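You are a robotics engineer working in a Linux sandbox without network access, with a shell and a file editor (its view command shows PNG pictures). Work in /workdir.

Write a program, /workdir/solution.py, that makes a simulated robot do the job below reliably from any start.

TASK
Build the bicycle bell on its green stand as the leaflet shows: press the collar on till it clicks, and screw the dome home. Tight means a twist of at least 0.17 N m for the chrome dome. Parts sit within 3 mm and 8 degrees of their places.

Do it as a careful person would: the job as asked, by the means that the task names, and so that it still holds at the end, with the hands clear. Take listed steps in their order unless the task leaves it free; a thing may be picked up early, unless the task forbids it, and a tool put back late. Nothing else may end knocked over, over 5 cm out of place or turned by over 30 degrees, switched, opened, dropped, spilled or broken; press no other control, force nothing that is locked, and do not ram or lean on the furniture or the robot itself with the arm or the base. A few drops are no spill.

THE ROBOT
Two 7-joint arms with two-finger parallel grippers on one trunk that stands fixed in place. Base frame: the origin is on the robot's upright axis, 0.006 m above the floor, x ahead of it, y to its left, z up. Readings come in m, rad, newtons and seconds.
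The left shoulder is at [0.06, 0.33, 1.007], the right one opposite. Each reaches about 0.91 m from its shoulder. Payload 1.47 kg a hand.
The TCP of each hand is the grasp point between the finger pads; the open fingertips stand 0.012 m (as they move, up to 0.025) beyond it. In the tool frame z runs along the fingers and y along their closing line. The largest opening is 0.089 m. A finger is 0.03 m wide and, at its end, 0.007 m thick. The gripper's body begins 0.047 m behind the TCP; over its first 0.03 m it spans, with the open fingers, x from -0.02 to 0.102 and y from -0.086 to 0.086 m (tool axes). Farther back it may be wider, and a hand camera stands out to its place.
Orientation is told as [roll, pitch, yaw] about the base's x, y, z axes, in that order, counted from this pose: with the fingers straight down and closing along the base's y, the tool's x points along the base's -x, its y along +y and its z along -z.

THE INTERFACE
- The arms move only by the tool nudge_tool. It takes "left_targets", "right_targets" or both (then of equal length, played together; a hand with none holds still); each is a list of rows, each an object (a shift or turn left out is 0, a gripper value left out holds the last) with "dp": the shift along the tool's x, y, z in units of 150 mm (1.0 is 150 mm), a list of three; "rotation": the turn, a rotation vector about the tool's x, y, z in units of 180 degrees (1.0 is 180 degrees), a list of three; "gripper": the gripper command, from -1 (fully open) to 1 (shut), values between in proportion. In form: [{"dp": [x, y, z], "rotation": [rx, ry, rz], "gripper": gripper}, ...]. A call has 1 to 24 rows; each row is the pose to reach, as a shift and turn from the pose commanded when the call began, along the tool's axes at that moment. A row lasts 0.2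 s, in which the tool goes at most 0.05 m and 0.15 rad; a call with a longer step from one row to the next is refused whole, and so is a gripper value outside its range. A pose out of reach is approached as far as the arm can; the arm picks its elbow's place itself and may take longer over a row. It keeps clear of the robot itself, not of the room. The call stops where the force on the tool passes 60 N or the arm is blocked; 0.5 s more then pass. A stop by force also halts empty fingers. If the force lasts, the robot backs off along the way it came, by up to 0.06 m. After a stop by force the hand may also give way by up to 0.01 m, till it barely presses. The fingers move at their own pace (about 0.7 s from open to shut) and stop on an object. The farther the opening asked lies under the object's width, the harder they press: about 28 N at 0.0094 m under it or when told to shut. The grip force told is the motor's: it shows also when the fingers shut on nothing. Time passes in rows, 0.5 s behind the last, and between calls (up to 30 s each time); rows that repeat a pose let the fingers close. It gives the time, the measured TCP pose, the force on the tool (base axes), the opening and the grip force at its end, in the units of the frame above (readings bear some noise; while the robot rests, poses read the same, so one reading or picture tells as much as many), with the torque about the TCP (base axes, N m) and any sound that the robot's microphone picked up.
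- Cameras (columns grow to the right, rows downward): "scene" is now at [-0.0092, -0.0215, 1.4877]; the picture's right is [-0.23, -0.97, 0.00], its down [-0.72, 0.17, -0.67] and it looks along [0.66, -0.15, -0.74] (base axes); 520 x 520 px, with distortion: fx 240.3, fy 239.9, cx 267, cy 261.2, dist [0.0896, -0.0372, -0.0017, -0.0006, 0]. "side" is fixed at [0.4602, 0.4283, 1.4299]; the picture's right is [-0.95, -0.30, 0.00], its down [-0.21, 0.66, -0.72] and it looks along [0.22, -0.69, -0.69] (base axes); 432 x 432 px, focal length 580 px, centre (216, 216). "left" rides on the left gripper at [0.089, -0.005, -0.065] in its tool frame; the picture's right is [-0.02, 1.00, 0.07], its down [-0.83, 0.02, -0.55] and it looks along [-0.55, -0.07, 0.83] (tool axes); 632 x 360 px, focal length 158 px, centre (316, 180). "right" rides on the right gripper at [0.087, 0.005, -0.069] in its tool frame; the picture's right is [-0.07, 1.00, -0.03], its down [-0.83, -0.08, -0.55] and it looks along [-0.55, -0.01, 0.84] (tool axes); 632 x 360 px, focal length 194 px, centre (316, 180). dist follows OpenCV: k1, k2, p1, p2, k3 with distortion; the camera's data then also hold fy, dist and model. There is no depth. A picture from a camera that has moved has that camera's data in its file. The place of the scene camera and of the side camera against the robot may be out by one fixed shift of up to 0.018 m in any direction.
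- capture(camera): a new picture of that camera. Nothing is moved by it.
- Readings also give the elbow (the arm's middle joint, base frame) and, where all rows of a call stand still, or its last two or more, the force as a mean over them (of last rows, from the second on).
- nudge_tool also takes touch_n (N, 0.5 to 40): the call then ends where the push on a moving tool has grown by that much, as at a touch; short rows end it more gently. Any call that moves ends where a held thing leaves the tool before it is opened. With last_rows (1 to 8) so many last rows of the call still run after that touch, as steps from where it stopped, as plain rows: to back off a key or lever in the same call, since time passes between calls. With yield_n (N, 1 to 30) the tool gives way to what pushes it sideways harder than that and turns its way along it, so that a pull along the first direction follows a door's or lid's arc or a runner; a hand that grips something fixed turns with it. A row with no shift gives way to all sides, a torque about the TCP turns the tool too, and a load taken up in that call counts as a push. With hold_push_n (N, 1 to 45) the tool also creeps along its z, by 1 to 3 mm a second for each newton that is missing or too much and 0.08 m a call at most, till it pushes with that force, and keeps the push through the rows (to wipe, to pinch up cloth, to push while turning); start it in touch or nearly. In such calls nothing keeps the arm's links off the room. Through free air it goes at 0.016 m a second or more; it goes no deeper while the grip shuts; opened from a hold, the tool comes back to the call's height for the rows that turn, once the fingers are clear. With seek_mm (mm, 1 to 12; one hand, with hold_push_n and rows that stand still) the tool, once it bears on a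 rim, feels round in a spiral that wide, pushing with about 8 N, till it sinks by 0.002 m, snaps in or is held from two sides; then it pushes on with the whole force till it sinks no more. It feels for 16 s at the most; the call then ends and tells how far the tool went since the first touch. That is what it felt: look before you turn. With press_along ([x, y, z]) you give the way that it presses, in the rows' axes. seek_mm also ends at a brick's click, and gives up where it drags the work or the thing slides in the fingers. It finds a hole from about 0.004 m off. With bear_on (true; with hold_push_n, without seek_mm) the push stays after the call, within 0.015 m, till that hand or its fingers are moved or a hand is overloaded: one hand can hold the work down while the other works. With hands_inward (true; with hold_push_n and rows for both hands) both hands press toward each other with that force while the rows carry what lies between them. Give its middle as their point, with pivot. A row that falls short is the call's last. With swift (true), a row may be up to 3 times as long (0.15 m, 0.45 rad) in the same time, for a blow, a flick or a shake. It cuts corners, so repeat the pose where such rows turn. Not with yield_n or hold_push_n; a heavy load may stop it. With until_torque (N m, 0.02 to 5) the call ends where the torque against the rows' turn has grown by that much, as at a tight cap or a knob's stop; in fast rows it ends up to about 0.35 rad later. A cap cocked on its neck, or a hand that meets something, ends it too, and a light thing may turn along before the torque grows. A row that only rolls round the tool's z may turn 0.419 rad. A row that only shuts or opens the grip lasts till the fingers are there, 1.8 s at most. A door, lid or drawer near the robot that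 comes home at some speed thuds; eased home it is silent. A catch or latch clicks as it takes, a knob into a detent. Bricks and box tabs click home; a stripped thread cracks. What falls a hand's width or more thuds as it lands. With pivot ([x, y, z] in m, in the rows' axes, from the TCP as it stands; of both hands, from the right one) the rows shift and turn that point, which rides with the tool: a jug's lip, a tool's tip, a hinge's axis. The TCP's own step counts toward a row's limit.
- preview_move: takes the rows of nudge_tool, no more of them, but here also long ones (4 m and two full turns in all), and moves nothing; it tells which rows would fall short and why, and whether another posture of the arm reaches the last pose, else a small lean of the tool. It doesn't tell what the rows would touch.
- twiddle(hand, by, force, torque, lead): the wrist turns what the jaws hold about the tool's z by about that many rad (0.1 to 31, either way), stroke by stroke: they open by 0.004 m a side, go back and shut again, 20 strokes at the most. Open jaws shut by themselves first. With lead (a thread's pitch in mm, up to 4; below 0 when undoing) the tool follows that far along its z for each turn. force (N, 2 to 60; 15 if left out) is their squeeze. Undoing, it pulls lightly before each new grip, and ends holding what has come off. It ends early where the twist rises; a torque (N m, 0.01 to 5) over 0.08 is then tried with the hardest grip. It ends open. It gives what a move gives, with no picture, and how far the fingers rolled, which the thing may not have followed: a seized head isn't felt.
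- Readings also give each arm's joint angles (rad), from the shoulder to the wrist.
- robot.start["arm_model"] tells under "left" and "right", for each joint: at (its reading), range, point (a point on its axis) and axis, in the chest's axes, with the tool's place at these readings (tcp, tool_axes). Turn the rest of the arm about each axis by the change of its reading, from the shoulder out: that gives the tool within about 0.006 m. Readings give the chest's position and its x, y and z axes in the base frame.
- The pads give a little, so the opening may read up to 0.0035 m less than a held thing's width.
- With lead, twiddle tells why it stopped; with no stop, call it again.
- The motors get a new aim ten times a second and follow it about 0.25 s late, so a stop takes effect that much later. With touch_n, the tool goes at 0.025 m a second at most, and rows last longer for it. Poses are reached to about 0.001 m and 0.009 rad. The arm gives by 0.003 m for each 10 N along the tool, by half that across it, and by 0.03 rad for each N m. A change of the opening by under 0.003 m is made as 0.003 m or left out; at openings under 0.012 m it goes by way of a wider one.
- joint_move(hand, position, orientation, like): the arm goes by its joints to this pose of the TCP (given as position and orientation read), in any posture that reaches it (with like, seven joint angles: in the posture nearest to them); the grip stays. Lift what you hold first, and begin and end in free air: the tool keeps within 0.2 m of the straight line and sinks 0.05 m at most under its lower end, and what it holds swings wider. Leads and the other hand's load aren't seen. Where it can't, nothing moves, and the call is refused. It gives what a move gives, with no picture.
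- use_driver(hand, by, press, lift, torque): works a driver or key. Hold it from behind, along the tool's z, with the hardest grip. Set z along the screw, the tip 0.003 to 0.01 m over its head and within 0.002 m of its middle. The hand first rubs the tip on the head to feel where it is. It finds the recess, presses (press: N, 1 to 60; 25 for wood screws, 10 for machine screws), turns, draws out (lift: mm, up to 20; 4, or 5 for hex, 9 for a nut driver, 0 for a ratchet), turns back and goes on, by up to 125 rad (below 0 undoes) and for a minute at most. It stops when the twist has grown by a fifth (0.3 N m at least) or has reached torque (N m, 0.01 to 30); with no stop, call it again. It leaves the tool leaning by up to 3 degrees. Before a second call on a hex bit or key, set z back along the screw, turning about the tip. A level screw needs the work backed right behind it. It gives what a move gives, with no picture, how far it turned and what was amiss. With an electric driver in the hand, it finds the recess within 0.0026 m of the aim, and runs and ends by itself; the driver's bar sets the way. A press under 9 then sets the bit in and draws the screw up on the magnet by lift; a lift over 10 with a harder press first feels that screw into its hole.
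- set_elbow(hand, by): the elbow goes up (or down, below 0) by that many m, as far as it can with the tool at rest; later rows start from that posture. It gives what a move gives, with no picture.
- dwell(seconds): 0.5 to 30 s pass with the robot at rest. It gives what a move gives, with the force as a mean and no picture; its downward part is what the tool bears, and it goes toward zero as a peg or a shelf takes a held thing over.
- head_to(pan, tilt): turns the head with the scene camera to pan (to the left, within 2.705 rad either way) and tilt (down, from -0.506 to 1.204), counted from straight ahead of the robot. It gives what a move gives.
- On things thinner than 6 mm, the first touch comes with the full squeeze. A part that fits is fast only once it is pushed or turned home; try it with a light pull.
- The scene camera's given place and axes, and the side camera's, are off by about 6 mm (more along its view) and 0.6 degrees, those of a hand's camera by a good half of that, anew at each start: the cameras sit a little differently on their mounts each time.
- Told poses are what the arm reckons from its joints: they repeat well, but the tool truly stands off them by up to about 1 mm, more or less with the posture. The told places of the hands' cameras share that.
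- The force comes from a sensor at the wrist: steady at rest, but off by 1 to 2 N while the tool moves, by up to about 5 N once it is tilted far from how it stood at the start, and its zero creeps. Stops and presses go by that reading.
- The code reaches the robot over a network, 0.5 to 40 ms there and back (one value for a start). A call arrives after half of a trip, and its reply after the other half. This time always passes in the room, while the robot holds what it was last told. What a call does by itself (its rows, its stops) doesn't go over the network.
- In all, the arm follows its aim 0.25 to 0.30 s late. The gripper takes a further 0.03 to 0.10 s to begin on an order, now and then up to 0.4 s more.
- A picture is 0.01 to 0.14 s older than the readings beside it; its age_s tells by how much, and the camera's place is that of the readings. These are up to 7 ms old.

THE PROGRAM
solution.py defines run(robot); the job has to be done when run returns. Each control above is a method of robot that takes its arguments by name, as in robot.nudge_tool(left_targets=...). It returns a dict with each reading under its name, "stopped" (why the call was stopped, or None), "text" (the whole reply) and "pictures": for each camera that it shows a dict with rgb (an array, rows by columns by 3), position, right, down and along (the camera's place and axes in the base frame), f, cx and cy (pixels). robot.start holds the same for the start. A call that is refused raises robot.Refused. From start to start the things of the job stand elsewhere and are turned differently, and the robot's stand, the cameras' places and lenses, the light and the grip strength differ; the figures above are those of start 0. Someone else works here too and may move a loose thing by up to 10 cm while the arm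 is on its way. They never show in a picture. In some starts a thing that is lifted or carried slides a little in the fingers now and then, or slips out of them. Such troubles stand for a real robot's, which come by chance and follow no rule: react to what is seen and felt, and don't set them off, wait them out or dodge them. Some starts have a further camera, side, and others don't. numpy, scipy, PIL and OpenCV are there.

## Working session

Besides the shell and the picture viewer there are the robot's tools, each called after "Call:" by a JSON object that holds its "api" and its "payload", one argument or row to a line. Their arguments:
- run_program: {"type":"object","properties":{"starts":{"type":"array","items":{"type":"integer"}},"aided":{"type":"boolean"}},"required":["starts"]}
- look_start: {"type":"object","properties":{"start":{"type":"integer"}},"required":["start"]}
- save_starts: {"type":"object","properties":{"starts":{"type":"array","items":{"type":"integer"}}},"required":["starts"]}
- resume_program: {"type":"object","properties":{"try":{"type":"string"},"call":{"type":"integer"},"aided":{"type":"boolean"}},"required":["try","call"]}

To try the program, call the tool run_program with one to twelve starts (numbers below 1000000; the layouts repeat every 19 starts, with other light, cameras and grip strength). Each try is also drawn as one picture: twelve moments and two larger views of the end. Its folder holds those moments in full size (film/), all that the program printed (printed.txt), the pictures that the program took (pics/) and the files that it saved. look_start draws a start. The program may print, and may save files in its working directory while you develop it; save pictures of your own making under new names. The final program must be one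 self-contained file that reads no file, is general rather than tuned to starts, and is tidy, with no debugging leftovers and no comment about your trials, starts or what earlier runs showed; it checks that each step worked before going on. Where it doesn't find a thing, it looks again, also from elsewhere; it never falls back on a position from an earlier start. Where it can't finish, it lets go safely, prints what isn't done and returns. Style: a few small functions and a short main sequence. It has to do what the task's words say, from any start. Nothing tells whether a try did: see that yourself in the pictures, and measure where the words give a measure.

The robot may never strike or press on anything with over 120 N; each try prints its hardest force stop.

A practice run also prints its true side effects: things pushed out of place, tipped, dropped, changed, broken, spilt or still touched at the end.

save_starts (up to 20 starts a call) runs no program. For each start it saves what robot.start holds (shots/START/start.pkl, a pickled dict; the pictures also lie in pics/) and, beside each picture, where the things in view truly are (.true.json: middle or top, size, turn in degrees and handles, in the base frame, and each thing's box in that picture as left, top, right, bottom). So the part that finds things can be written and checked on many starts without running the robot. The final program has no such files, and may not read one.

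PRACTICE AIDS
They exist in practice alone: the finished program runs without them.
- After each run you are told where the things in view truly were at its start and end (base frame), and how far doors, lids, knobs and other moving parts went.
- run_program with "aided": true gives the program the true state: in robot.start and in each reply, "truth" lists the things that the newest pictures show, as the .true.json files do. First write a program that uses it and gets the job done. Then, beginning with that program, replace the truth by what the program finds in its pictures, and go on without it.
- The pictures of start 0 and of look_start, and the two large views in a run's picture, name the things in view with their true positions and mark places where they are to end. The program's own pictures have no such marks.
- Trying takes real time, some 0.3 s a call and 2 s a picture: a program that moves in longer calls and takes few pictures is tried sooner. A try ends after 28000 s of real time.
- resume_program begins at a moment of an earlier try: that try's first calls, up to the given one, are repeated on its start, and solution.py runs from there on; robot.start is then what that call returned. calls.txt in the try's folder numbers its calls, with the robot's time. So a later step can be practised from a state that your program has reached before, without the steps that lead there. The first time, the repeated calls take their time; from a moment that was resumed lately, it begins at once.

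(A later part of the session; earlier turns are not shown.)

```bash
cd /workdir && ls && wc -l src/* && cat mk.sh
```

```text
dev_wrap.py
dv.py
dv_geom.py
e1.py
e2.py
e3.py
ed.py
fk.py
lg.sh
lib.py
m1.pkl
m1.py
m1b.pkl
m2.py
m3.py
mk.sh
mot.py
old
pics
reg.sh
runs
s_.py
shots
show.py
sl.py
solution.py
src
st.py
start0
t1.py
t10.py
t11.py
t12.py
t13.py
t14.py
t15.py
t16.py
t17.py
t18.py
t19.py
t2.py
t20.py
t21.py
t22.py
t23.py
t24.py
t25.py
t26.py
t27.py
t3.py
t4.py
t5.py
t6.py
t7.py
t8.py
t9.py
tab.py
tr.py
ut.py
v
x1.py
x2.py
x3.py
x6.py
x7.py
  161 src/a_geom.py
  151 src/b_kit.py
  123 src/c_vision.py
  159 src/d_hand.py
  170 src/e_bench.py
  327 src/f_find.py
  285 src/g_grasp.py
  337 src/h_build.py
 1713 total
#!/bin/bash
# mk.sh [extra.py] : dev build
cd /workdir; cat src/[a-y]_*.py $1 dev_wrap.py > solution.py; python3 -c "import ast;ast.parse(open('solution.py').read())"
```

```bash
cd /workdir && cat src/a_geom.py src/b_kit.py src/c_vision.py
```

```text
"""Builds the bicycle bell: lever, spring, cog, spinner, two rings, collar and dome.

Things are located by laying their outlines over the hand cameras' pictures.
Poses are 4 x 4 matrices in the base frame, and all lengths are in millimetres.
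"""
import contextlib
import dataclasses
import functools
import itertools

import cv2
import numpy as np
from scipy.ndimage import maximum_filter
from scipy.spatial import ConvexHull
from scipy.spatial.transform import Rotation

UP = np.array([0.0, 0.0, 1.0])
DEG = np.pi / 180
CHANCE = np.random.default_rng(0)


class Trouble(Exception):
    """A step did not work."""


# ---------------------------------------------------------------- geometry

def shift(x=0.0, y=0.0, z=0.0):
    pose = np.eye(4)
    pose[:3, 3] = x, y, z
    return pose


def turn(x=0.0, y=0.0, z=0.0):
    pose = np.eye(4)
    pose[:3, :3] = cv2.Rodrigues(np.array([x, y, z], float))[0]
    return pose


def nudge(change):
    """A small move: three shifts and three turns in degrees."""
    return shift(*change[:3]) @ turn(*np.asarray(change[3:6]) * DEG)


def about(point, move):
    return shift(*point) @ move @ shift(*-point)


def turn_of(pose):
    return Rotation.from_matrix(pose[:3, :3]).as_rotvec()


def heading(pose):
    return np.arctan2(pose[1, 0], pose[0, 0])


def lean(pose):
    return np.arccos(np.clip(pose[2, 2], -1, 1))


def at(pose):
    return pose[:3, 3]


def apply(pose, points):
    return np.asarray(points, float) @ pose[:3, :3].T + pose[:3, 3]


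def unit(vectors):
    return vectors / (norm(vectors, axis=-1, keepdims=True) + 1e-12)


inv, norm = np.linalg.inv, np.linalg.norm
DOWN = turn(y=np.pi)


def box(xs, ys, zs):
    return np.array(list(itertools.product(xs, ys, zs)), float)


def plane(xs, ys, z):
    return np.stack(np.broadcast_arrays(np.arange(*xs), np.arange(*ys)[:, None], z), axis=2).astype(float)


def prism(corners, zs):
    return np.array([(x, y, z) for x, y in corners for z in zs], float)


def lathe(*profile, x=0.0, y=0.0, sides=24):
    """The corners of a round body, from its (radius, height) profile."""
    angles = np.arange(sides) * 2 * np.pi / sides
    grow = 1 + (np.pi / sides) ** 2 / 3
    return np.array([(x + grow * r * np.cos(a), y + grow * r * np.sin(a), z) for r, z in profile for a in angles])


def circle(radius, z, start=0, end=360, sides=24):
    angles = np.linspace(start, end, sides + 1) * DEG
    return np.stack([radius * np.cos(angles), radius * np.sin(angles), np.full(sides + 1, z)], axis=1)


class Shape:
    """A body of convex solids. Marks are lines on faces that look up; screens are solids without edges."""

    def __init__(self, solids, marks=(), screens=(), size=1.0, step=1.2):
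        hulls = [ConvexHull(size * solid) for solid in (*solids, *screens)]
        planes = [np.unique(hull.equations.round(4), axis=0) for hull in hulls]
        self.planes = np.vstack(planes)
        self.firsts = np.cumsum([0] + [len(group) for group in planes[:-1]])
        edges = [(size * a, size * b, np.array([UP, UP]), True) for mark in marks for a, b in zip(mark, mark[1:])]
        for hull in hulls[:len(solids)]:
            for face, others in enumerate(hull.neighbors):
                for other in others[others > face]:
                    ends = hull.points[np.intersect1d(hull.simplices[face], hull.simplices[other])]
                    normals = hull.equations[[face, other], :3]
                    if normals[0] @ normals[1] < 0.99999:
                        edges.append((*ends, normals, normals[0] @ normals[1] < 0.75))
        samples = []
        for a, b, normals, sharp in edges:
            count = max(1, round(norm(b - a) / step))
            samples += [(a + (b - a) * (n + 0.5) / count, unit(b - a), normals, sharp) for n in range(count)]
        self.points, self.tangents, self.normals, self.sharp = map(np.array, zip(*samples))
        skin = np.vstack([hull.points for hull in hulls] + [self.points])
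        self.sparse = skin[np.unique((skin / 2.5).round(), axis=0, return_index=True)[1]]
        self.middle = (skin.min(0) + skin.max(0)) / 2
        self.radius = norm(skin - self.middle, axis=1).max()

    def exits(self, points, eye):
        """At what share of the way from each point to the eye the body is left; 0 if it is not in the way."""
        near = norm(np.cross(unit(points - eye), self.middle - eye), axis=1) < self.radius
        rate = (eye - points[near]) @ self.planes[:, :3].T + 1e-12
        cut = -(points[near] @ self.planes[:, :3].T + self.planes[:, 3] + 0.03) / rate
        enter = np.maximum.reduceat(np.where(rate < 0, cut, 0).clip(0), self.firsts, axis=1)
        leave = np.minimum.reduceat(np.where(rate > 0, cut, 1).clip(max=1), self.firsts, axis=1)
        shares = np.zeros(len(points))
        shares[near] = (leave * (enter < leave)).max(1)
        return shares

    def hides(self, points, eye):
        return self.exits(points, eye) > 0

    def outline(self, eye):
        """The indices of the edge samples that show from the eye."""
        facing = np.einsum("nfk,nk->nf", self.normals, eye - self.points) > 0
        shown = np.flatnonzero((facing[:, 0] != facing[:, 1]) | self.sharp & facing.any(1))
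        return shown[~self.hides(self.points[shown], eye)]

    def distances(self, points):
        """About how far the points lie outside the body."""
        heights = points @ self.planes[:, :3].T + self.planes[:, 3]
        return np.maximum.reduceat(heights, self.firsts, axis=1).min(1)


def gap(shape, pose, things, enough=15.0):
    """How much room a shape has among things (pairs of shape and pose)."""
    room = enough
    for other, place in things:
        relative = inv(pose) @ place
        if shape.distances(apply(relative, [other.middle]))[0] - other.radius < room:
            room = min(room, shape.distances(apply(relative, other.sparse)).min(),
                       other.distances(apply(inv(relative), shape.sparse)).min())
    return room


# ---------------------------------------------------------------- the kit
# The stand's frame has its origin on the board under the post, x to the right and y toward the leaflet.
# A part's frame has its origin at the lower end of its bore. The figures are those of a kit of size 1.

FOOT, FLOOR, RIM, SHOULDER, POST_TOP = 19.1, 63.2, 69.3, 77.5, 90.3
LEVER_PIN, COG_PIN, PIN_TOP = (-2.0, -18.25), (13.72, 0.0), 73.8
SPINNER_ARM, BAR, COLLAR = 17.2, 14.5, 7.6
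ROUND = 24
BOARD_X, BOARD_Y, BOARD_THICKNESS = (-222.6, 222.6), (-101.0, 91.0), 12.2
PEGS = [("spring", -86, 35.7, 6.0, 6.0), ("cog", -86, -40.5, 5.0, 4.2), ("collar", 86, 30, 5.8, 4.6),
        ("ring", 86, -46, 8.2, 4.7), ("ring", 136, -46, 8.2, 4.7), (None, -159, -51, 6, 3.5), (None, -154, 30, 6, 3)]

# Mean and spread of the parts' tints, counted from a grey as bright as the board.
LOOKS = {"lever": ((-0.8, -0.11, -0.22), (0.45, 0.11, 0.13)), "spring": ((-0.55, 0.38, 0.46), (0.4, 0.12, 0.22)),
         "cog": ((0.3, 0.03, 0.05), (0.3, 0.035, 0.05)), "spinner": ((-0.8, 1.15, 0.06), (0.55, 0.4, 0.35)),
         "ring": ((-0.35, 0.22, 0.66), (0.5, 0.08, 0.24)), "collar": ((-0.95, 0.06, 0.05), (0.42, 0.055, 0.085)),
         "dome": ((-0.08, 0.0, 0.01), (0.35, 0.05, 0.045))}


def stand_shape(size):
    def pin(radius, bottom, top, x=0.0, y=0.0):
        return lathe((radius, bottom), (radius, top - 0.9), (radius - 0.9, top), x=x, y=y, sides=12)

    rim = [circle(radius, RIM, -96, 227, 72) for radius in (27.15, 28.35)]
    wall = [np.vstack([circle(r, z, a, a + 19, 1) for r in (27.6, 28.3) for z in (FLOOR - 1, RIM - 0.1)])
            for a in range(-96, 227, 19)]
    tab = prism([(-19.2, -20), (-27.7, -28.3), (-19.4, -35.6), (-9, -38.6), (-6.2, -27)], (FLOOR - 1.8, FLOOR))
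    return Shape([box((-45.55, 45.55), (-35.3, 35.3), (0, FOOT)), box((-38.5, -24.8), (-13.7, 13.7), (FOOT, 56.7)),
                  lathe((10.5, -24.8), (10.5, 36.4), x=45.4, sides=16)[:, ::-1],
                  lathe((28.35, 60.5), (27.15, FLOOR), sides=48), tab,
                  pin(2.03, FLOOR, PIN_TOP, *LEVER_PIN), pin(2.03, FLOOR, PIN_TOP, *COG_PIN),
                  lathe((3.2, FLOOR), (3.2, SHOULDER), sides=12), pin(2.58, SHOULDER, POST_TOP)],
                 rim, wall, size, step=1.8)


def board_shape(size):
    return Shape([box(BOARD_X, BOARD_Y, (-BOARD_THICKNESS, 0))], size=size, step=5)


def boards_shape(size, next_edge):
    """The kit's board and the one to its left."""
    heights = (-size * BOARD_THICKNESS, 0)
    return Shape([box(*size * np.array([BOARD_X, BOARD_Y]), heights), box((-400, next_edge), (-114, 106), heights)],
                 step=2.5)


def surroundings_shape(size, next_edge):
    """What stands about the board: the table, the next kit, the wall, the leaflets and the pegs."""
    table, back = -BOARD_THICKNESS * size, 106
    slope = [(back, table), (back + 150, table + 280), (400, table + 280), (400, table)]
    pegs = [size * lathe((radius, 0), (radius, top), x=x, y=y, sides=10)
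            for _, x, y, z, r in PEGS for radius, top in ((r, z), (r - 2.4, z + 3.5))]
    return Shape([box((-900, 600), (-145, 400), (-200, table)), box((-900, next_edge - 25), (-110, 150), (0, 26)),
                  box((-900, -480), (-110, 150), (0, 130)), box((560, 600), (-600, 400), (0, 600)),
                  np.array([(x, y, z) for x in (-900, 340) for y, z in slope]),
                  box((-900, next_edge + 4), (-118, 110), (table, 3)), *pegs], step=20)


class Part:
    """A loose part. A hold is (frame, width): the jaws close along the frame's y, on its origin.

    The first of the holds is the one for fitting; entry is how far over its seat the part meets its pin,
    and slack how far it slides down by itself. Twins are the moves that leave the part looking as it did.
    """

    def __init__(self, name, size, solids, bore, holds, seat, entry, slack=0.0, symmetry=ROUND, reversible=False):
        self.name, self.symmetry, self.entry, self.slack = name, symmetry, size * entry, slack
        self.shape = Shape(solids, [circle(*bore)] if bore else [], size=size, step=3 if name == "dome" else 1.2)
        self.holds = [(shift(*size * np.array(point)) @ frame, size * width) for point, frame, width in holds]
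        self.seat = shift(*size * np.array(seat[:3])) @ turn(z=seat[3] * DEG)
        self.flip = about(self.shape.middle, turn(x=np.pi))
        self.twins = [turn(z=2 * np.pi * n / symmetry) @ over
                      for over in (np.eye(4), self.flip)[:1 + reversible] for n in range(symmetry)]
        cloud = CHANCE.uniform(self.shape.sparse.min(0), self.shape.sparse.max(0), (1500, 3))
        self.flesh = cloud[self.shape.distances(cloud) < 0][:100]
        self.pose, self.lost, self.fitted, self.loose = np.eye(4), True, False, name in ("collar", "dome")
        self.goes, self.false_spots, self.failed_picks = 0, [], []

    def middle(self):
        return apply(self.pose, self.shape.middle)


def kit_parts(size):
    """The parts in the leaflet's order."""
    across, along, flat = np.eye(4), turn(z=np.pi / 2), turn(x=np.pi / 2)
    sector = apply(turn(z=10.9 * DEG), prism([(3, -2.8), (3, 2.8), (20.2, 4.2), (20.2, -4.2)], (0, 2)))
    lever = [lathe((3.62, 0), (3.62, 7.2), sides=16), box((-30.6, -3.6), (-4, 4), (0, 2)),
             box((-32.75, -30.6), (-7.7, 7.7), (0, 21)), sector]
    ends = (-SPINNER_ARM, SPINNER_ARM)
    spinner = [lathe((4.76, 0), (4.76, 11.6), sides=16), np.vstack([lathe((6, 11.6), (6, BAR), x=x) for x in ends]),
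               *[lathe((1.97, BAR), (1.97, 20.4), (1.4, 21), x=x, sides=12) for x in ends]]
    crown = [(29.5 * np.cos(a) ** 0.89, 7.35 + 15.4 * np.sin(a) ** 0.89) for a in np.linspace(0, 1.4, 7)]
    return [
        Part("lever", size, lever, (2.6, 7.2),
             [*[((-31.7, y, z), along, 2.15) for y, z in ((0, 10), (-3.5, 16.5), (3.5, 16.5))],
              ((-31.7, 0, 16), across, 15.4), ((0, 0, 4.5), across, 7.3), ((0, 0, 3.6), flat, 7.2)],
             (*LEVER_PIN, FLOOR, 35.8), PIN_TOP - FLOOR, symmetry=1),
        Part("spring", size, [lathe((5.65, 0), (5.65, 8.1))], (4.3, 8.1),
             [((0, 0, 6.4), across, 11.4), ((0, 2.5, 4), flat, 8.1)],
             (*LEVER_PIN, FLOOR + 2, 103), PIN_TOP - FLOOR - 2, slack=2, reversible=True),
        Part("cog", size, [lathe((8.75, 4), (8.75, 9.5)), lathe((4, 0), (4, 10.2), sides=16)], (2.2, 10.2),
             [((0, 0, 8.5), across, 18), ((0, 0, 5.5), across, 18), ((0, 7, 6.75), flat, 5.5)],
             (*COG_PIN, FLOOR, 12), PIN_TOP - FLOOR),
        Part("spinner", size, spinner, (3.52, BAR),
             [((0, 0, 13), across, 12), ((0, 0, 13), along, 46.4), ((0, 0, 5), along, 9.5),
              *[((10, y, 13), flat, 2.9) for y in (-3.5, 3.5)]], (0, 0, FLOOR, 0), POST_TOP - FLOOR, symmetry=2),
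        *[Part("ring", size, [lathe((6.55, 0), (6.55, 4.1))], (2.8, 4.1),
               [((0, 0, 2.9), across, 13.4), ((0, 0, 4.6), across, 13.4), ((0, 3, 2), flat, 4.1)],
               (x, 0, FLOOR + BAR, 0), 6.5, reversible=True) for x in ends],
        Part("collar", size, [lathe((6.05, 0), (6.05, COLLAR))], (3.1, COLLAR),
             [((0, 0, 6.3), across, 12), ((0, 0, 1.8), across, 12), ((0, 2.5, COLLAR / 2), flat, COLLAR)],
             (0, 0, FLOOR + BAR, 0), POST_TOP - FLOOR - BAR, slack=4),
        Part("dome", size, [lathe((29.5, 0), *crown, sides=36)], None, [((0, 0, z), across, 59) for z in (3.8, 6.3)],
             (0, 0, RIM + 1, 98), POST_TOP - RIM - 1)]


def fingertip(opening):
    """How far the fingertips stand beyond the TCP: the fingers swing on links."""
    return np.sqrt(55 ** 2 - (opening / 2 - 9) ** 2) - 30.8


@functools.cache
def jaw_solids(opening):
    tip, half, solids = fingertip(opening), opening / 2, []
    for side in (-1, 1):
        links = [box((-16, 16), (half + 2, half + 25), (tip - 42,)), box((-18, 18), (10, half + 48), (tip - 75,))]
        solids += [solid * (1, side, 1) for solid in (box((-15, 15), (half, half + 7), (tip - 42, tip)),
                                                      box((-9, 9), (half, half + 12), (tip - 42, tip - 8)),
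                                                      np.vstack(links))]
    return solids + [np.vstack([box((-22, 22), (-45, 45), (-47,)), box((-40, 40), (-62, 62), (-105, -250))])]


@functools.cache
def jaw_shape(opening):
    return Shape(jaw_solids(opening), step=50)


@functools.cache
def hand_shape(opening):
    extras = [box((-62, -30), (-30, 30), (-150, -72)), box((66, 114), (-32, 32), (-100, -44))]
    return Shape(jaw_solids(opening) + extras, step=9)


def pad_shape(opening):
    """The far and lower edges of the pads' faces, which the hand's own camera sees against the room."""
    tip = fingertip(opening)
    lines = [np.array([(-14.7, y, tip - 30), (-14.7, y, tip - 3)]) for y in (-opening / 2 - 0.15, opening / 2 + 0.15)]
    lines += [np.array([(-12, line[0, 1], tip), (12, line[0, 1], tip)]) for line in lines]
    return Shape([], [line * (-1, 1, -1) for line in lines], [box((0, 1), (0, 1), (300, 301))])


# ---------------------------------------------------------------- pictures

CONTRASTS = np.array([[0.33, 0.34, 0.33], [1, -1, 0], [0.35, 0.35, -0.7]], np.float32)
TINTS = np.array([[0.33, 0.34, 0.33], [1, -1, 0], [0, 1, -1]], np.float32)
GLARE = 5.45


def camera_pose(picture):
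    pose = shift(*1000 * np.array(picture["position"]))
    pose[:3, :3] = np.transpose([picture["right"], picture["down"], picture["along"]])
    return pose


def sample(image, pixels, how=cv2.INTER_LINEAR):
    """The image's values at an array of (column, row) places."""
    flat = pixels.reshape(-1, 2).astype(np.float32)
    padded = np.vstack([flat, np.zeros((1000 - len(flat) % 1000, 2), np.float32)]).reshape(-1, 1000, 2)
    values = cv2.remap(image, padded, None, how, borderMode=cv2.BORDER_REPLICATE)
    return values.reshape(-1, *image.shape[2:])[:len(flat)].reshape(*pixels.shape[:-1], *image.shape[2:])


class View:
    """A picture from a hand's camera."""

    def __init__(self, picture, hand):
        self.hand, self.rgb, self.focal = hand, picture["rgb"], picture["f"]
        self.centre = np.array([picture["cx"], picture["cy"]]) - 0.5
        self.told_tool = camera_pose(picture) @ inv(hand.told_mount)
        self.opening = hand.opening
        self.contrasts = cv2.GaussianBlur(self.rgb.astype(np.float32) @ CONTRASTS.T, (0, 0), 0.7)
        self.tints = np.log(self.rgb.astype(np.float32) + 8) @ TINTS.T
        self.likeness = {}

    @property
    def tool(self):
        return shift(*self.hand.arm_error) @ self.told_tool

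    @property
    def camera(self):
        return self.tool @ self.hand.mount

    def pixels(self, points, pose=np.eye(4)):
        local = apply(inv(self.camera) @ pose, points)
        return self.centre + self.focal * local[..., :2] / local[..., 2:].clip(1)

    def shows(self, points, screens=()):
        """Which of the points are in the picture, and hidden neither by the jaws nor by the screens."""
        pixels = self.pixels(points)
        shown = ((pixels > 3) & (pixels < np.array(self.rgb.shape[1::-1]) - (4, 50))).all(1)
        for shape, pose in [(jaw_shape(max(0, round(self.opening - 1))), self.tool @ shift(z=0.6)), *screens]:
            shown[shown] = ~shape.hides(apply(inv(pose), points[shown]), apply(inv(pose), at(self.camera)))
        return shown

    def tints_at(self, points, screens=()):
        """Brightness, red over green and green over blue (as logarithms); masked where out of sight."""
        hidden = ~self.shows(points.reshape(-1, 3), screens)
        return np.ma.array(sample(self.tints, self.pixels(points)), mask=hidden.repeat(3))

    def outline(self, shape, pose, screens=()):
        """The visible edge points of a shape, their pixels, and the directions across the edges there."""
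        index = shape.outline(apply(inv(pose), at(self.camera)))
        index = index[self.shows(apply(pose, shape.points[index]), screens)] if screens is not None else index
        points = shape.points[index]
        pixels = self.pixels(points, pose)
        along = unit(self.pixels(points + 0.1 * shape.tangents[index], pose) - pixels)
        return points, pixels, along[:, ::-1] * (1, -1)

    def nearest_edges(self, pixels, across, reach):
        """How far across from each pixel the picture has an edge, and how clear that is (0 to 1)."""
        offsets = np.arange(-reach - 1, reach + 1.1, 0.5)
        line = sample(self.contrasts, pixels[:, None] + offsets[:, None] * across[:, None], cv2.INTER_CUBIC)
        slope = norm(line[:, 2:] - line[:, :-2], axis=2) / (line[..., 0].mean(1, keepdims=True) + 30)
        before, here, after, offsets = slope[:, :-2], slope[:, 1:-1], slope[:, 2:], offsets[2:-2]
        clear = (here >= before) * (here >= after) * here ** 2 / (here ** 2 + 0.06 ** 2)
        best = np.arange(len(pixels)), np.argmax(clear * np.exp(-2 * (offsets / reach) ** 2), axis=1)
        between = (after[best] - before[best]) / (2 * here[best] - before[best] - after[best] + 1e-9)
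        return offsets[best[1]] + 0.25 * between.clip(-1, 1), clear[best]

    def agreement(self, shape, pose, screens=()):
        """The share of a shape's outline that lies on edges of the picture."""
        _, pixels, across = self.outline(shape, pose, screens)
        offsets, clear = self.nearest_edges(pixels, across, 2)
        return np.sum(clear * np.exp(-offsets ** 2)) / (len(pixels) + 3)


def fit(layers, place, spread, reaches):
    """Finds the parameters that put outlines on the pictures' edges.

    A layer is (view, shape, screens), and place(parameters) gives the pose of each. The parameters are
    expected within their spread of zero. Each round looks for edges within one of the reaches (pixels).
    """
    spread = np.asarray(spread, float)
    state = np.zeros(len(spread))
    for reach in reaches:
        matches, clear = [], []
        for (view, shape, screens), pose in zip(layers, place(state * spread)):
            points, pixels, across = view.outline(shape, pose, screens)
            offsets, weights = view.nearest_edges(pixels, across, reach)
            matches.append((view, points, pixels + offsets[:, None] * across, across))
            clear.append(weights)

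        def misses(trial):
            return np.concatenate([((view.pixels(points, pose) - edges) * across).sum(1)
                                   for (view, points, edges, across), pose in zip(matches, place(trial * spread))])

        miss, step = misses(state), np.zeros(len(state))
        slopes = np.array([(misses(state + 1e-3 * axis) - miss) / 1e-3 for axis in np.eye(len(state))])
        for _ in range(6):
            weighted = slopes * np.concatenate(clear) / (1 + ((miss + step @ slopes) / (0.25 * reach)) ** 2) / reach
            step = -np.linalg.solve(weighted @ slopes.T + np.eye(len(state)), weighted @ miss + state)
        state += step
    place(state * spread)
    return state * spread


def fit_pose(views, shape, pose, spread, reaches=(5, 4, 3, 2, 2), screens=()):
    """Refines the pose of a thing at rest; the spread is along and about the base axes."""
    def place(change):
        return [about(apply(pose, shape.middle), nudge(change)) @ pose] * len(views)

    return place(fit([(view, shape, screens) for view in views], place, spread, reaches))[0]
```

```bash
cd /workdir && cat src/d_hand.py src/e_bench.py
```

```text
# ---------------------------------------------------------------- the hands

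FULL_STRETCH, OPEN = 647.0, 89.0
ELBOW_UP = [0.0, 0.0, 0.0, 1.77, 0.0, 1.37, 1.57]


def above(pose, height):
    """A tool pose raised within the plane of its pads."""
    return shift(*height * unit(UP - pose[2, 1] * pose[:3, 1])) @ pose


class Hand:
    def __init__(self, robot, side):
        self.robot, self.side = robot, side
        start = robot.start
        self.shoulder = 1000 * (np.array(start["chest position"]) + start["arm_model"][side]["point"][0])
        self.arm_error = np.zeros(3)
        self.read(start)
        self.told_mount = inv(self.pose) @ camera_pose(start["pictures"][side])
        self.mount_error = np.zeros(6)
        self.home = self.backdrops = self.bell = self.load = None
        self.width, self.grip, self.free_force = 0.0, np.eye(4), self.force

    @property
    def mount(self):
        return self.told_mount @ nudge(self.mount_error)

    def set_errors(self, mount_error, arm_error):
        self.mount_error, self.arm_error = mount_error, arm_error
        self.read(self.reply)

    def read(self, reply):
        self.reply = reply
        self.pose = shift(*1000 * np.array(reply[self.side + "_position"]) + self.arm_error)
        self.pose[:3, :3] = Rotation.from_euler("xyz", reply[self.side + "_orientation"]).as_matrix() @ DOWN[:3, :3]
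        self.opening = 1000 * reply[self.side + "_opening"]
        self.force = np.array(reply[self.side + "_force"])
        self.torque = np.array(reply[self.side + "_torque"])
        return reply

    def twist(self, point):
        """The torque on the tool (N m) about the upright axis through a point."""
        return self.torque[2] + np.cross(at(self.pose) - point, self.force)[2] / 1000

    def down(self):
        """The way straight down, in the tool's axes."""
        return list(-self.pose[2, :3])

    def unfold(self):
        """Goes home by the joints, into the posture with the elbow up."""
        angles = Rotation.from_matrix((self.home @ DOWN)[:3, :3]).as_euler("xyz")
        self.read(self.robot.joint_move(hand=self.side, position=list(at(self.home) / 1000),
                                        orientation=list(angles), like=ELBOW_UP))

    def wrist(self, pose):
        """How far the wrist is from the shoulder at this pose, and how far the hand is rolled."""
        flange = apply(pose, (0, 0, -247)) - self.shoulder
        forearm = flange - 300 * UP
        outward = unit(forearm - (forearm @ pose[:3, 2]) * pose[:3, 2])
        return norm(flange - 76 * outward), np.arctan2(-outward @ pose[:3, 1], outward @ pose[:3, 0])

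    def reaches(self, pose, spare=0.0):
        stretch, roll = self.wrist(pose)
        return 290 < stretch < FULL_STRETCH - spare and abs(roll) < 2.7

    def raised(self, pose, height):
        """The pose lifted to at least this height, and drawn in as far as the reach asks."""
        pose = shift(z=max(0, height - at(pose)[2])) @ pose
        inward = unit((self.shoulder - at(pose)) * (1, 1, 0))
        return shift(*1.2 * inward * max(0, self.wrist(pose)[0] - FULL_STRETCH)) @ pose

    def line(self, start, end, step=30.0):
        """Poses along the straight way, rolling the way round that the wrist allows."""
        change = inv(start) @ end
        roll = np.arctan2(change[1, 0] - change[0, 1], change[0, 0] + change[1, 1])
        roll += 2 * np.pi * round((self.wrist(end)[1] - self.wrist(start)[1] - roll) / (2 * np.pi))
        swing = turn_of(change @ turn(z=-roll))
        count = int(max(norm(at(change)) / step, (norm(swing) + abs(roll)) / 0.135)) + 1
        return [start @ shift(*at(change) * s) @ turn(*swing * s) @ turn(z=roll * s)
                for s in np.arange(1, count + 1) / count]

    def targets(self, origin, poses, **grip):
        rows, twist = [], np.zeros(3)
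        for step in inv(origin) @ poses:
            short = turn_of(step)
            twist = min(short, short - 2 * np.pi * unit(short), key=lambda way: norm(way - twist))
            rows.append({"dp": list(at(step) / 150), "rotation": list(twist / np.pi), **grip})
        return {self.side + "_targets": rows}

    def can_follow(self, *stations):
        """Asks the robot whether the arm would get through these poses."""
        legs = [self.line(start, end, 50) for start, end in itertools.pairwise((self.pose, *stations))]
        stride = 1 + sum(map(len, legs)) // (24 - len(legs))
        poses = [pose for leg in legs for pose in leg[::-stride][::-1]]
        return "fall short" not in self.robot.preview_move(**self.targets(self.pose, poses))["text"]

    def play(self, poses, opening=None, **options):
        """Runs through the poses; tells whether it did so without a stop."""
        grip = {} if opening is None else {"gripper": float(np.clip(1 - 2 * opening / OPEN, -1, 1))}
        origin = self.pose
        for first in range(0, len(poses), 24):
            batch = poses[first:first + 24]
            self.read(self.robot.nudge_tool(**self.targets(origin, batch, **grip), **options))
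            origin = batch[-1]
            if self.load and ("left the tool" in str(self.reply["stopped"]) or self.opening < 0.4 * self.width):
                self.load.lost = True
                raise Trouble(f"the {self.unload().name} slipped out of the fingers")
            if self.reply["stopped"] or norm(at(self.pose) - at(origin)) > 15:
                return False
        return True

    def glide(self, *stations, step=30.0):
        """Goes through free air by way of these poses, and comes to rest."""
        legs = [self.line(start, end, step) + [end] * 2 for start, end in itertools.pairwise((self.pose, *stations))
                if not np.allclose(start, end)]
        if not self.play(sum(legs, []) + [stations[-1]]):
            raise Trouble(f"the {self.side} hand did not get through ({self.reply['stopped'] or 'out of reach'})")

    def feel(self, pose, force=4.0):
        """Creeps to the pose; tells whether it got there without touching anything."""
        way = at(pose) - at(self.pose)
        shares = np.linspace(1, 0, int(norm(way) / 0.8) + 2)[1:]
        return self.play([shift(*-way * share) @ pose for share in shares] + [pose], touch_n=force)

    def lower(self, pose, heights):
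        """Creeps down in stages, until the same touch is felt twice. Gives the height that is left."""
        for height in heights:
            if not any(self.feel(above(pose, height)) for _ in range(2)):
                break
        return at(self.pose)[2] - at(pose)[2]

    def press(self, force, **options):
        """Pushes straight down with this force."""
        self.play([self.pose] * 10, self.opening, hold_push_n=force, press_along=self.down(), **options)

    def set_jaws(self, opening):
        if abs(opening - self.opening) > 0.5:
            self.play([self.pose] * 4, opening)

    def close_on(self, width):
        self.set_jaws(0)
        say(' closed', self.opening, width, self.force)  #dev
        if abs(self.opening - width) > 2 + 0.06 * width or self.opening < 0.4 * width:
            raise Trouble(f"the jaws closed to {self.opening:.0f} mm on a part of {width:.0f} mm")

    def unload(self):
        part, self.load = self.load, None
        part.pose = self.pose @ self.grip
        return part

    def rest(self):
        self.read(self.robot.dwell(seconds=0.5))

    def look(self):
        self.rest()
        self.free_force = self.force
        return View(self.robot.capture(camera=self.side)["pictures"][self.side], self)


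# ---------------------------------------------------------------- the bench

CLEAR = 10.0


class Ground:
    """The heights of the table, the boards and the bell, where a part may lie."""

    def __init__(self, bench):
        self.origin = bench.board_pose @ shift(-320, -150, -bench.size * BOARD_THICKNESS)
        self.points = apply(self.origin, plane((0, 740, 2), (0, 270, 2), 0))
        flat, far = self.points.reshape(-1, 3), 1e7
        supports = bench.things()[1:3] + [(part.shape, part.pose) for part in bench.parts if part.fitted]
        flat[:, 2] += far * np.max([shape.exits(apply(inv(pose), flat), far * UP) for shape, pose in supports], 0)

    def under(self, points):
        cells = (apply(inv(self.origin), points)[..., :2] / 2).round().astype(int)
        return self.points[cells[..., 1].clip(0, len(self.points) - 1), cells[..., 0].clip(0, len(self.points[0]) - 1), 2]


class Bench:
    """What is known of the work place, and the ways of the hands through it."""

    def __init__(self, robot):
        self.robot = robot
        self.hands = [Hand(robot, side) for side in ("left", "right")]
        between_hands = np.mean([at(hand.pose)[1] for hand in self.hands])
        self.set_kit(shift(690, between_hands, 755) @ turn(z=-np.pi / 2), 1.0)

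    def set_kit(self, pose, size):
        self.pose, self.board_pose, self.size = pose, pose, size
        self.stand, self.parts = stand_shape(size), kit_parts(size)
        self.set_next_edge(-250)
        for hand, side in zip(self.hands, (1, -1)):
            hand.home = shift(*apply(pose, (-320 * side, -150, 305))) @ turn(z=-side * np.pi / 2) @ DOWN

    def set_next_edge(self, edge):
        self.next_edge = edge
        self.boards, self.surroundings = boards_shape(self.size, edge), surroundings_shape(self.size, edge)
        self.ground = Ground(self)

    def seat(self, part):
        """Where the part belongs; the rings' pins turn with the spinner."""
        spinner = self.parts[3]
        if part.name == "ring" and spinner.fitted:
            return spinner.pose @ inv(spinner.seat) @ part.seat
        return self.pose @ part.seat

    def pegs(self, part):
        return [self.board_pose @ shift(*self.size * np.array(peg[1:4])) for peg in PEGS if peg[0] == part.name]

    def things(self, but=None):
        """Shapes and poses of the surroundings, the boards, the stand and the parts at rest."""
        away = [but] + [hand.load for hand in self.hands]
        if but and but.name == "spinner":
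            away += [part for part in self.parts if part.name == "ring" and part.fitted]
        return [(self.surroundings, self.board_pose), (self.boards, self.board_pose), (self.stand, self.pose),
                *[(part.shape, part.pose) for part in self.parts if not part.lost and part not in away]]

    def room(self, hand, pose):
        """The room about a hand and its load, if it stood at this pose."""
        others = [(hand_shape(round(other.opening)), other.pose) for other in self.hands if other is not hand]
        room = gap(hand_shape(round(hand.opening)), pose, self.things() + others)
        return gap(hand.load.shape, pose @ hand.grip, self.things(), room) if hand.load else room

    def passable(self, hand, stations, room=CLEAR):
        return all(hand.reaches(pose, -4) and self.room(hand, pose) > room
                   for leg in itertools.pairwise(stations) for pose in hand.line(*leg, 12))

    def clear_over(self, hand, pose, height=0.0):
        """The lowest pose over this one that has room all round, and at least this height over the board."""
        lowest = max(at(pose)[2], at(self.pose)[2] + height)
        poses = [hand.raised(pose, z) for z in lowest + np.arange(0, 200, 5)]
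        return next((pose for pose in poses if self.room(hand, pose) > CLEAR + 1), poses[-1])

    def crossings(self, hand, start, end):
        """Ways between two clear poses. Those for a load keep it low, and beside the bell rather than over it."""
        way = at(end) - at(start)
        if hand.load and way[2] > 20:
            for short in (60, 85, 110):
                near = shift(*-way[:2] * min(1, short / (norm(way[:2]) + 1))) @ end
                yield [start, shift(z=-way[2]) @ near, near, end]
        yield [start, end]
        if hand.load:
            line = hand.line(start, end)
            halfway = line[len(line) // 2]
            for aside in (60, -60, 80):
                yield [start, shift(*(apply(self.pose, (0, aside, 0)) - at(halfway))[:2]) @ halfway, end]

    def route(self, hand, goal):
        """A free way: straight, or else up, across and down. None if there is none."""
        if not hand.load and self.passable(hand, [hand.pose, goal]):
            return [goal]
        leaving, arriving = (min(1, self.room(hand, pose) - 0.7) for pose in (hand.pose, goal))
        for height in (55, 70, 85, 105, 130, 160, 200, 260):
            start, end = (self.clear_over(hand, pose, height) for pose in (hand.pose, goal))
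            if self.passable(hand, [hand.pose, start], leaving) and self.passable(hand, [end, goal], max(arriving, 0)):
                for crossing in self.crossings(hand, start, end):
                    if self.passable(hand, crossing):
                        return crossing + [goal]
        return None

    def move(self, hand, goal):
        if goal is not hand.home:
            self.park(but=hand)
        if not (route := self.route(hand, goal)):
            raise Trouble(f"no way is free for the {hand.side} hand")
        hand.glide(*route)

    def park(self, but=None):
        for hand in self.hands:
            if hand is not but and norm(at(hand.pose) - at(hand.home)) > 10:
                self.move(hand, hand.home)

    def set_jaws(self, hand, opening):
        """Sets empty jaws, after rising as far as they need for room."""
        sweep = [hand_shape(width) for width in {round(width) for width in np.linspace(opening, hand.opening, 8)}]
        for height in range(0, 150, 15):
            pose = hand.raised(hand.pose, at(hand.pose)[2] + height)
            if all(gap(shape, pose, self.things()) > 8 for shape in sweep):
                break
        if height:
            hand.glide(pose)
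        hand.set_jaws(opening)

    def viewpoint(self, hand, target, distance, roll, pitch=0):
        """The best pose with this roll from which the hand's camera sees the target, or None."""
        outward = turn(z=np.arctan2(*(target - hand.shoulder)[1::-1]))
        choices = itertools.product((0, 20, 45, 80, 130), (0, 12, 24, 36), (20, 35, 8))
        for farther, tilt, dip in sorted(choices, key=lambda c: c[0] + c[1] + abs(c[2] - 20)):
            sight = apply(turn(y=-dip * DEG), (0, 0, distance + farther))
            pose = (shift(*target) @ outward @ turn(y=-tilt * DEG) @ turn(z=roll + np.pi) @ turn(y=pitch * DEG)
                    @ DOWN @ shift(*-at(hand.mount) - sight))
            eye = apply(pose, at(hand.mount))
            hidden = (shape.hides(apply(inv(place), [target + 8 * UP]), apply(inv(place), eye))[0]
                      for shape, place in self.things()[:3] if norm((target - at(self.pose))[:2]) > 30)
            high = at(pose)[2] > at(self.pose)[2] + 42
            if high and hand.reaches(pose, 6) and self.room(hand, pose) > CLEAR + 3 and not any(hidden):
                return pose
        return None

    def look_from(self, hand, pose):
        """A list with the picture from this pose, or an empty one if there is no way to it."""
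        self.park(but=hand)
        if pose is None or not self.route(hand, pose):
            return []
        self.move(hand, pose)
        return [hand.look()]

    def inspect(self, target, distance=115, count=3, hands=None, pitch=0):
        """Pictures of a place from different sides."""
        hand = min(hands or self.hands, key=lambda hand: (not hand.load, norm(target - hand.shoulder)))
        self.park(but=hand)
        if not hand.load:
            self.set_jaws(hand, OPEN)
        poses = [self.viewpoint(hand, target, distance, roll, pitch) for roll in np.linspace(-2.3, 2.3, 11)]
        poses = [pose for pose in poses if pose is not None]
        sights = np.array([apply(pose, at(hand.mount)) - target for pose in poses]).reshape(-1, 3)
        costs, views = norm(sights, axis=1), []
        for _ in poses:
            best = np.argmin(costs + [6 * abs(hand.wrist(pose)[1] - hand.wrist(hand.pose)[1]) for pose in poses])
            views += self.look_from(hand, poses[best])
            costs += 200 * (0.6 - norm(unit(sights) - unit(sights[best]), axis=1)).clip(0)
            if len(views) == count:
                break
        if not views:
            raise Trouble("a place cannot be seen")
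        return views
```

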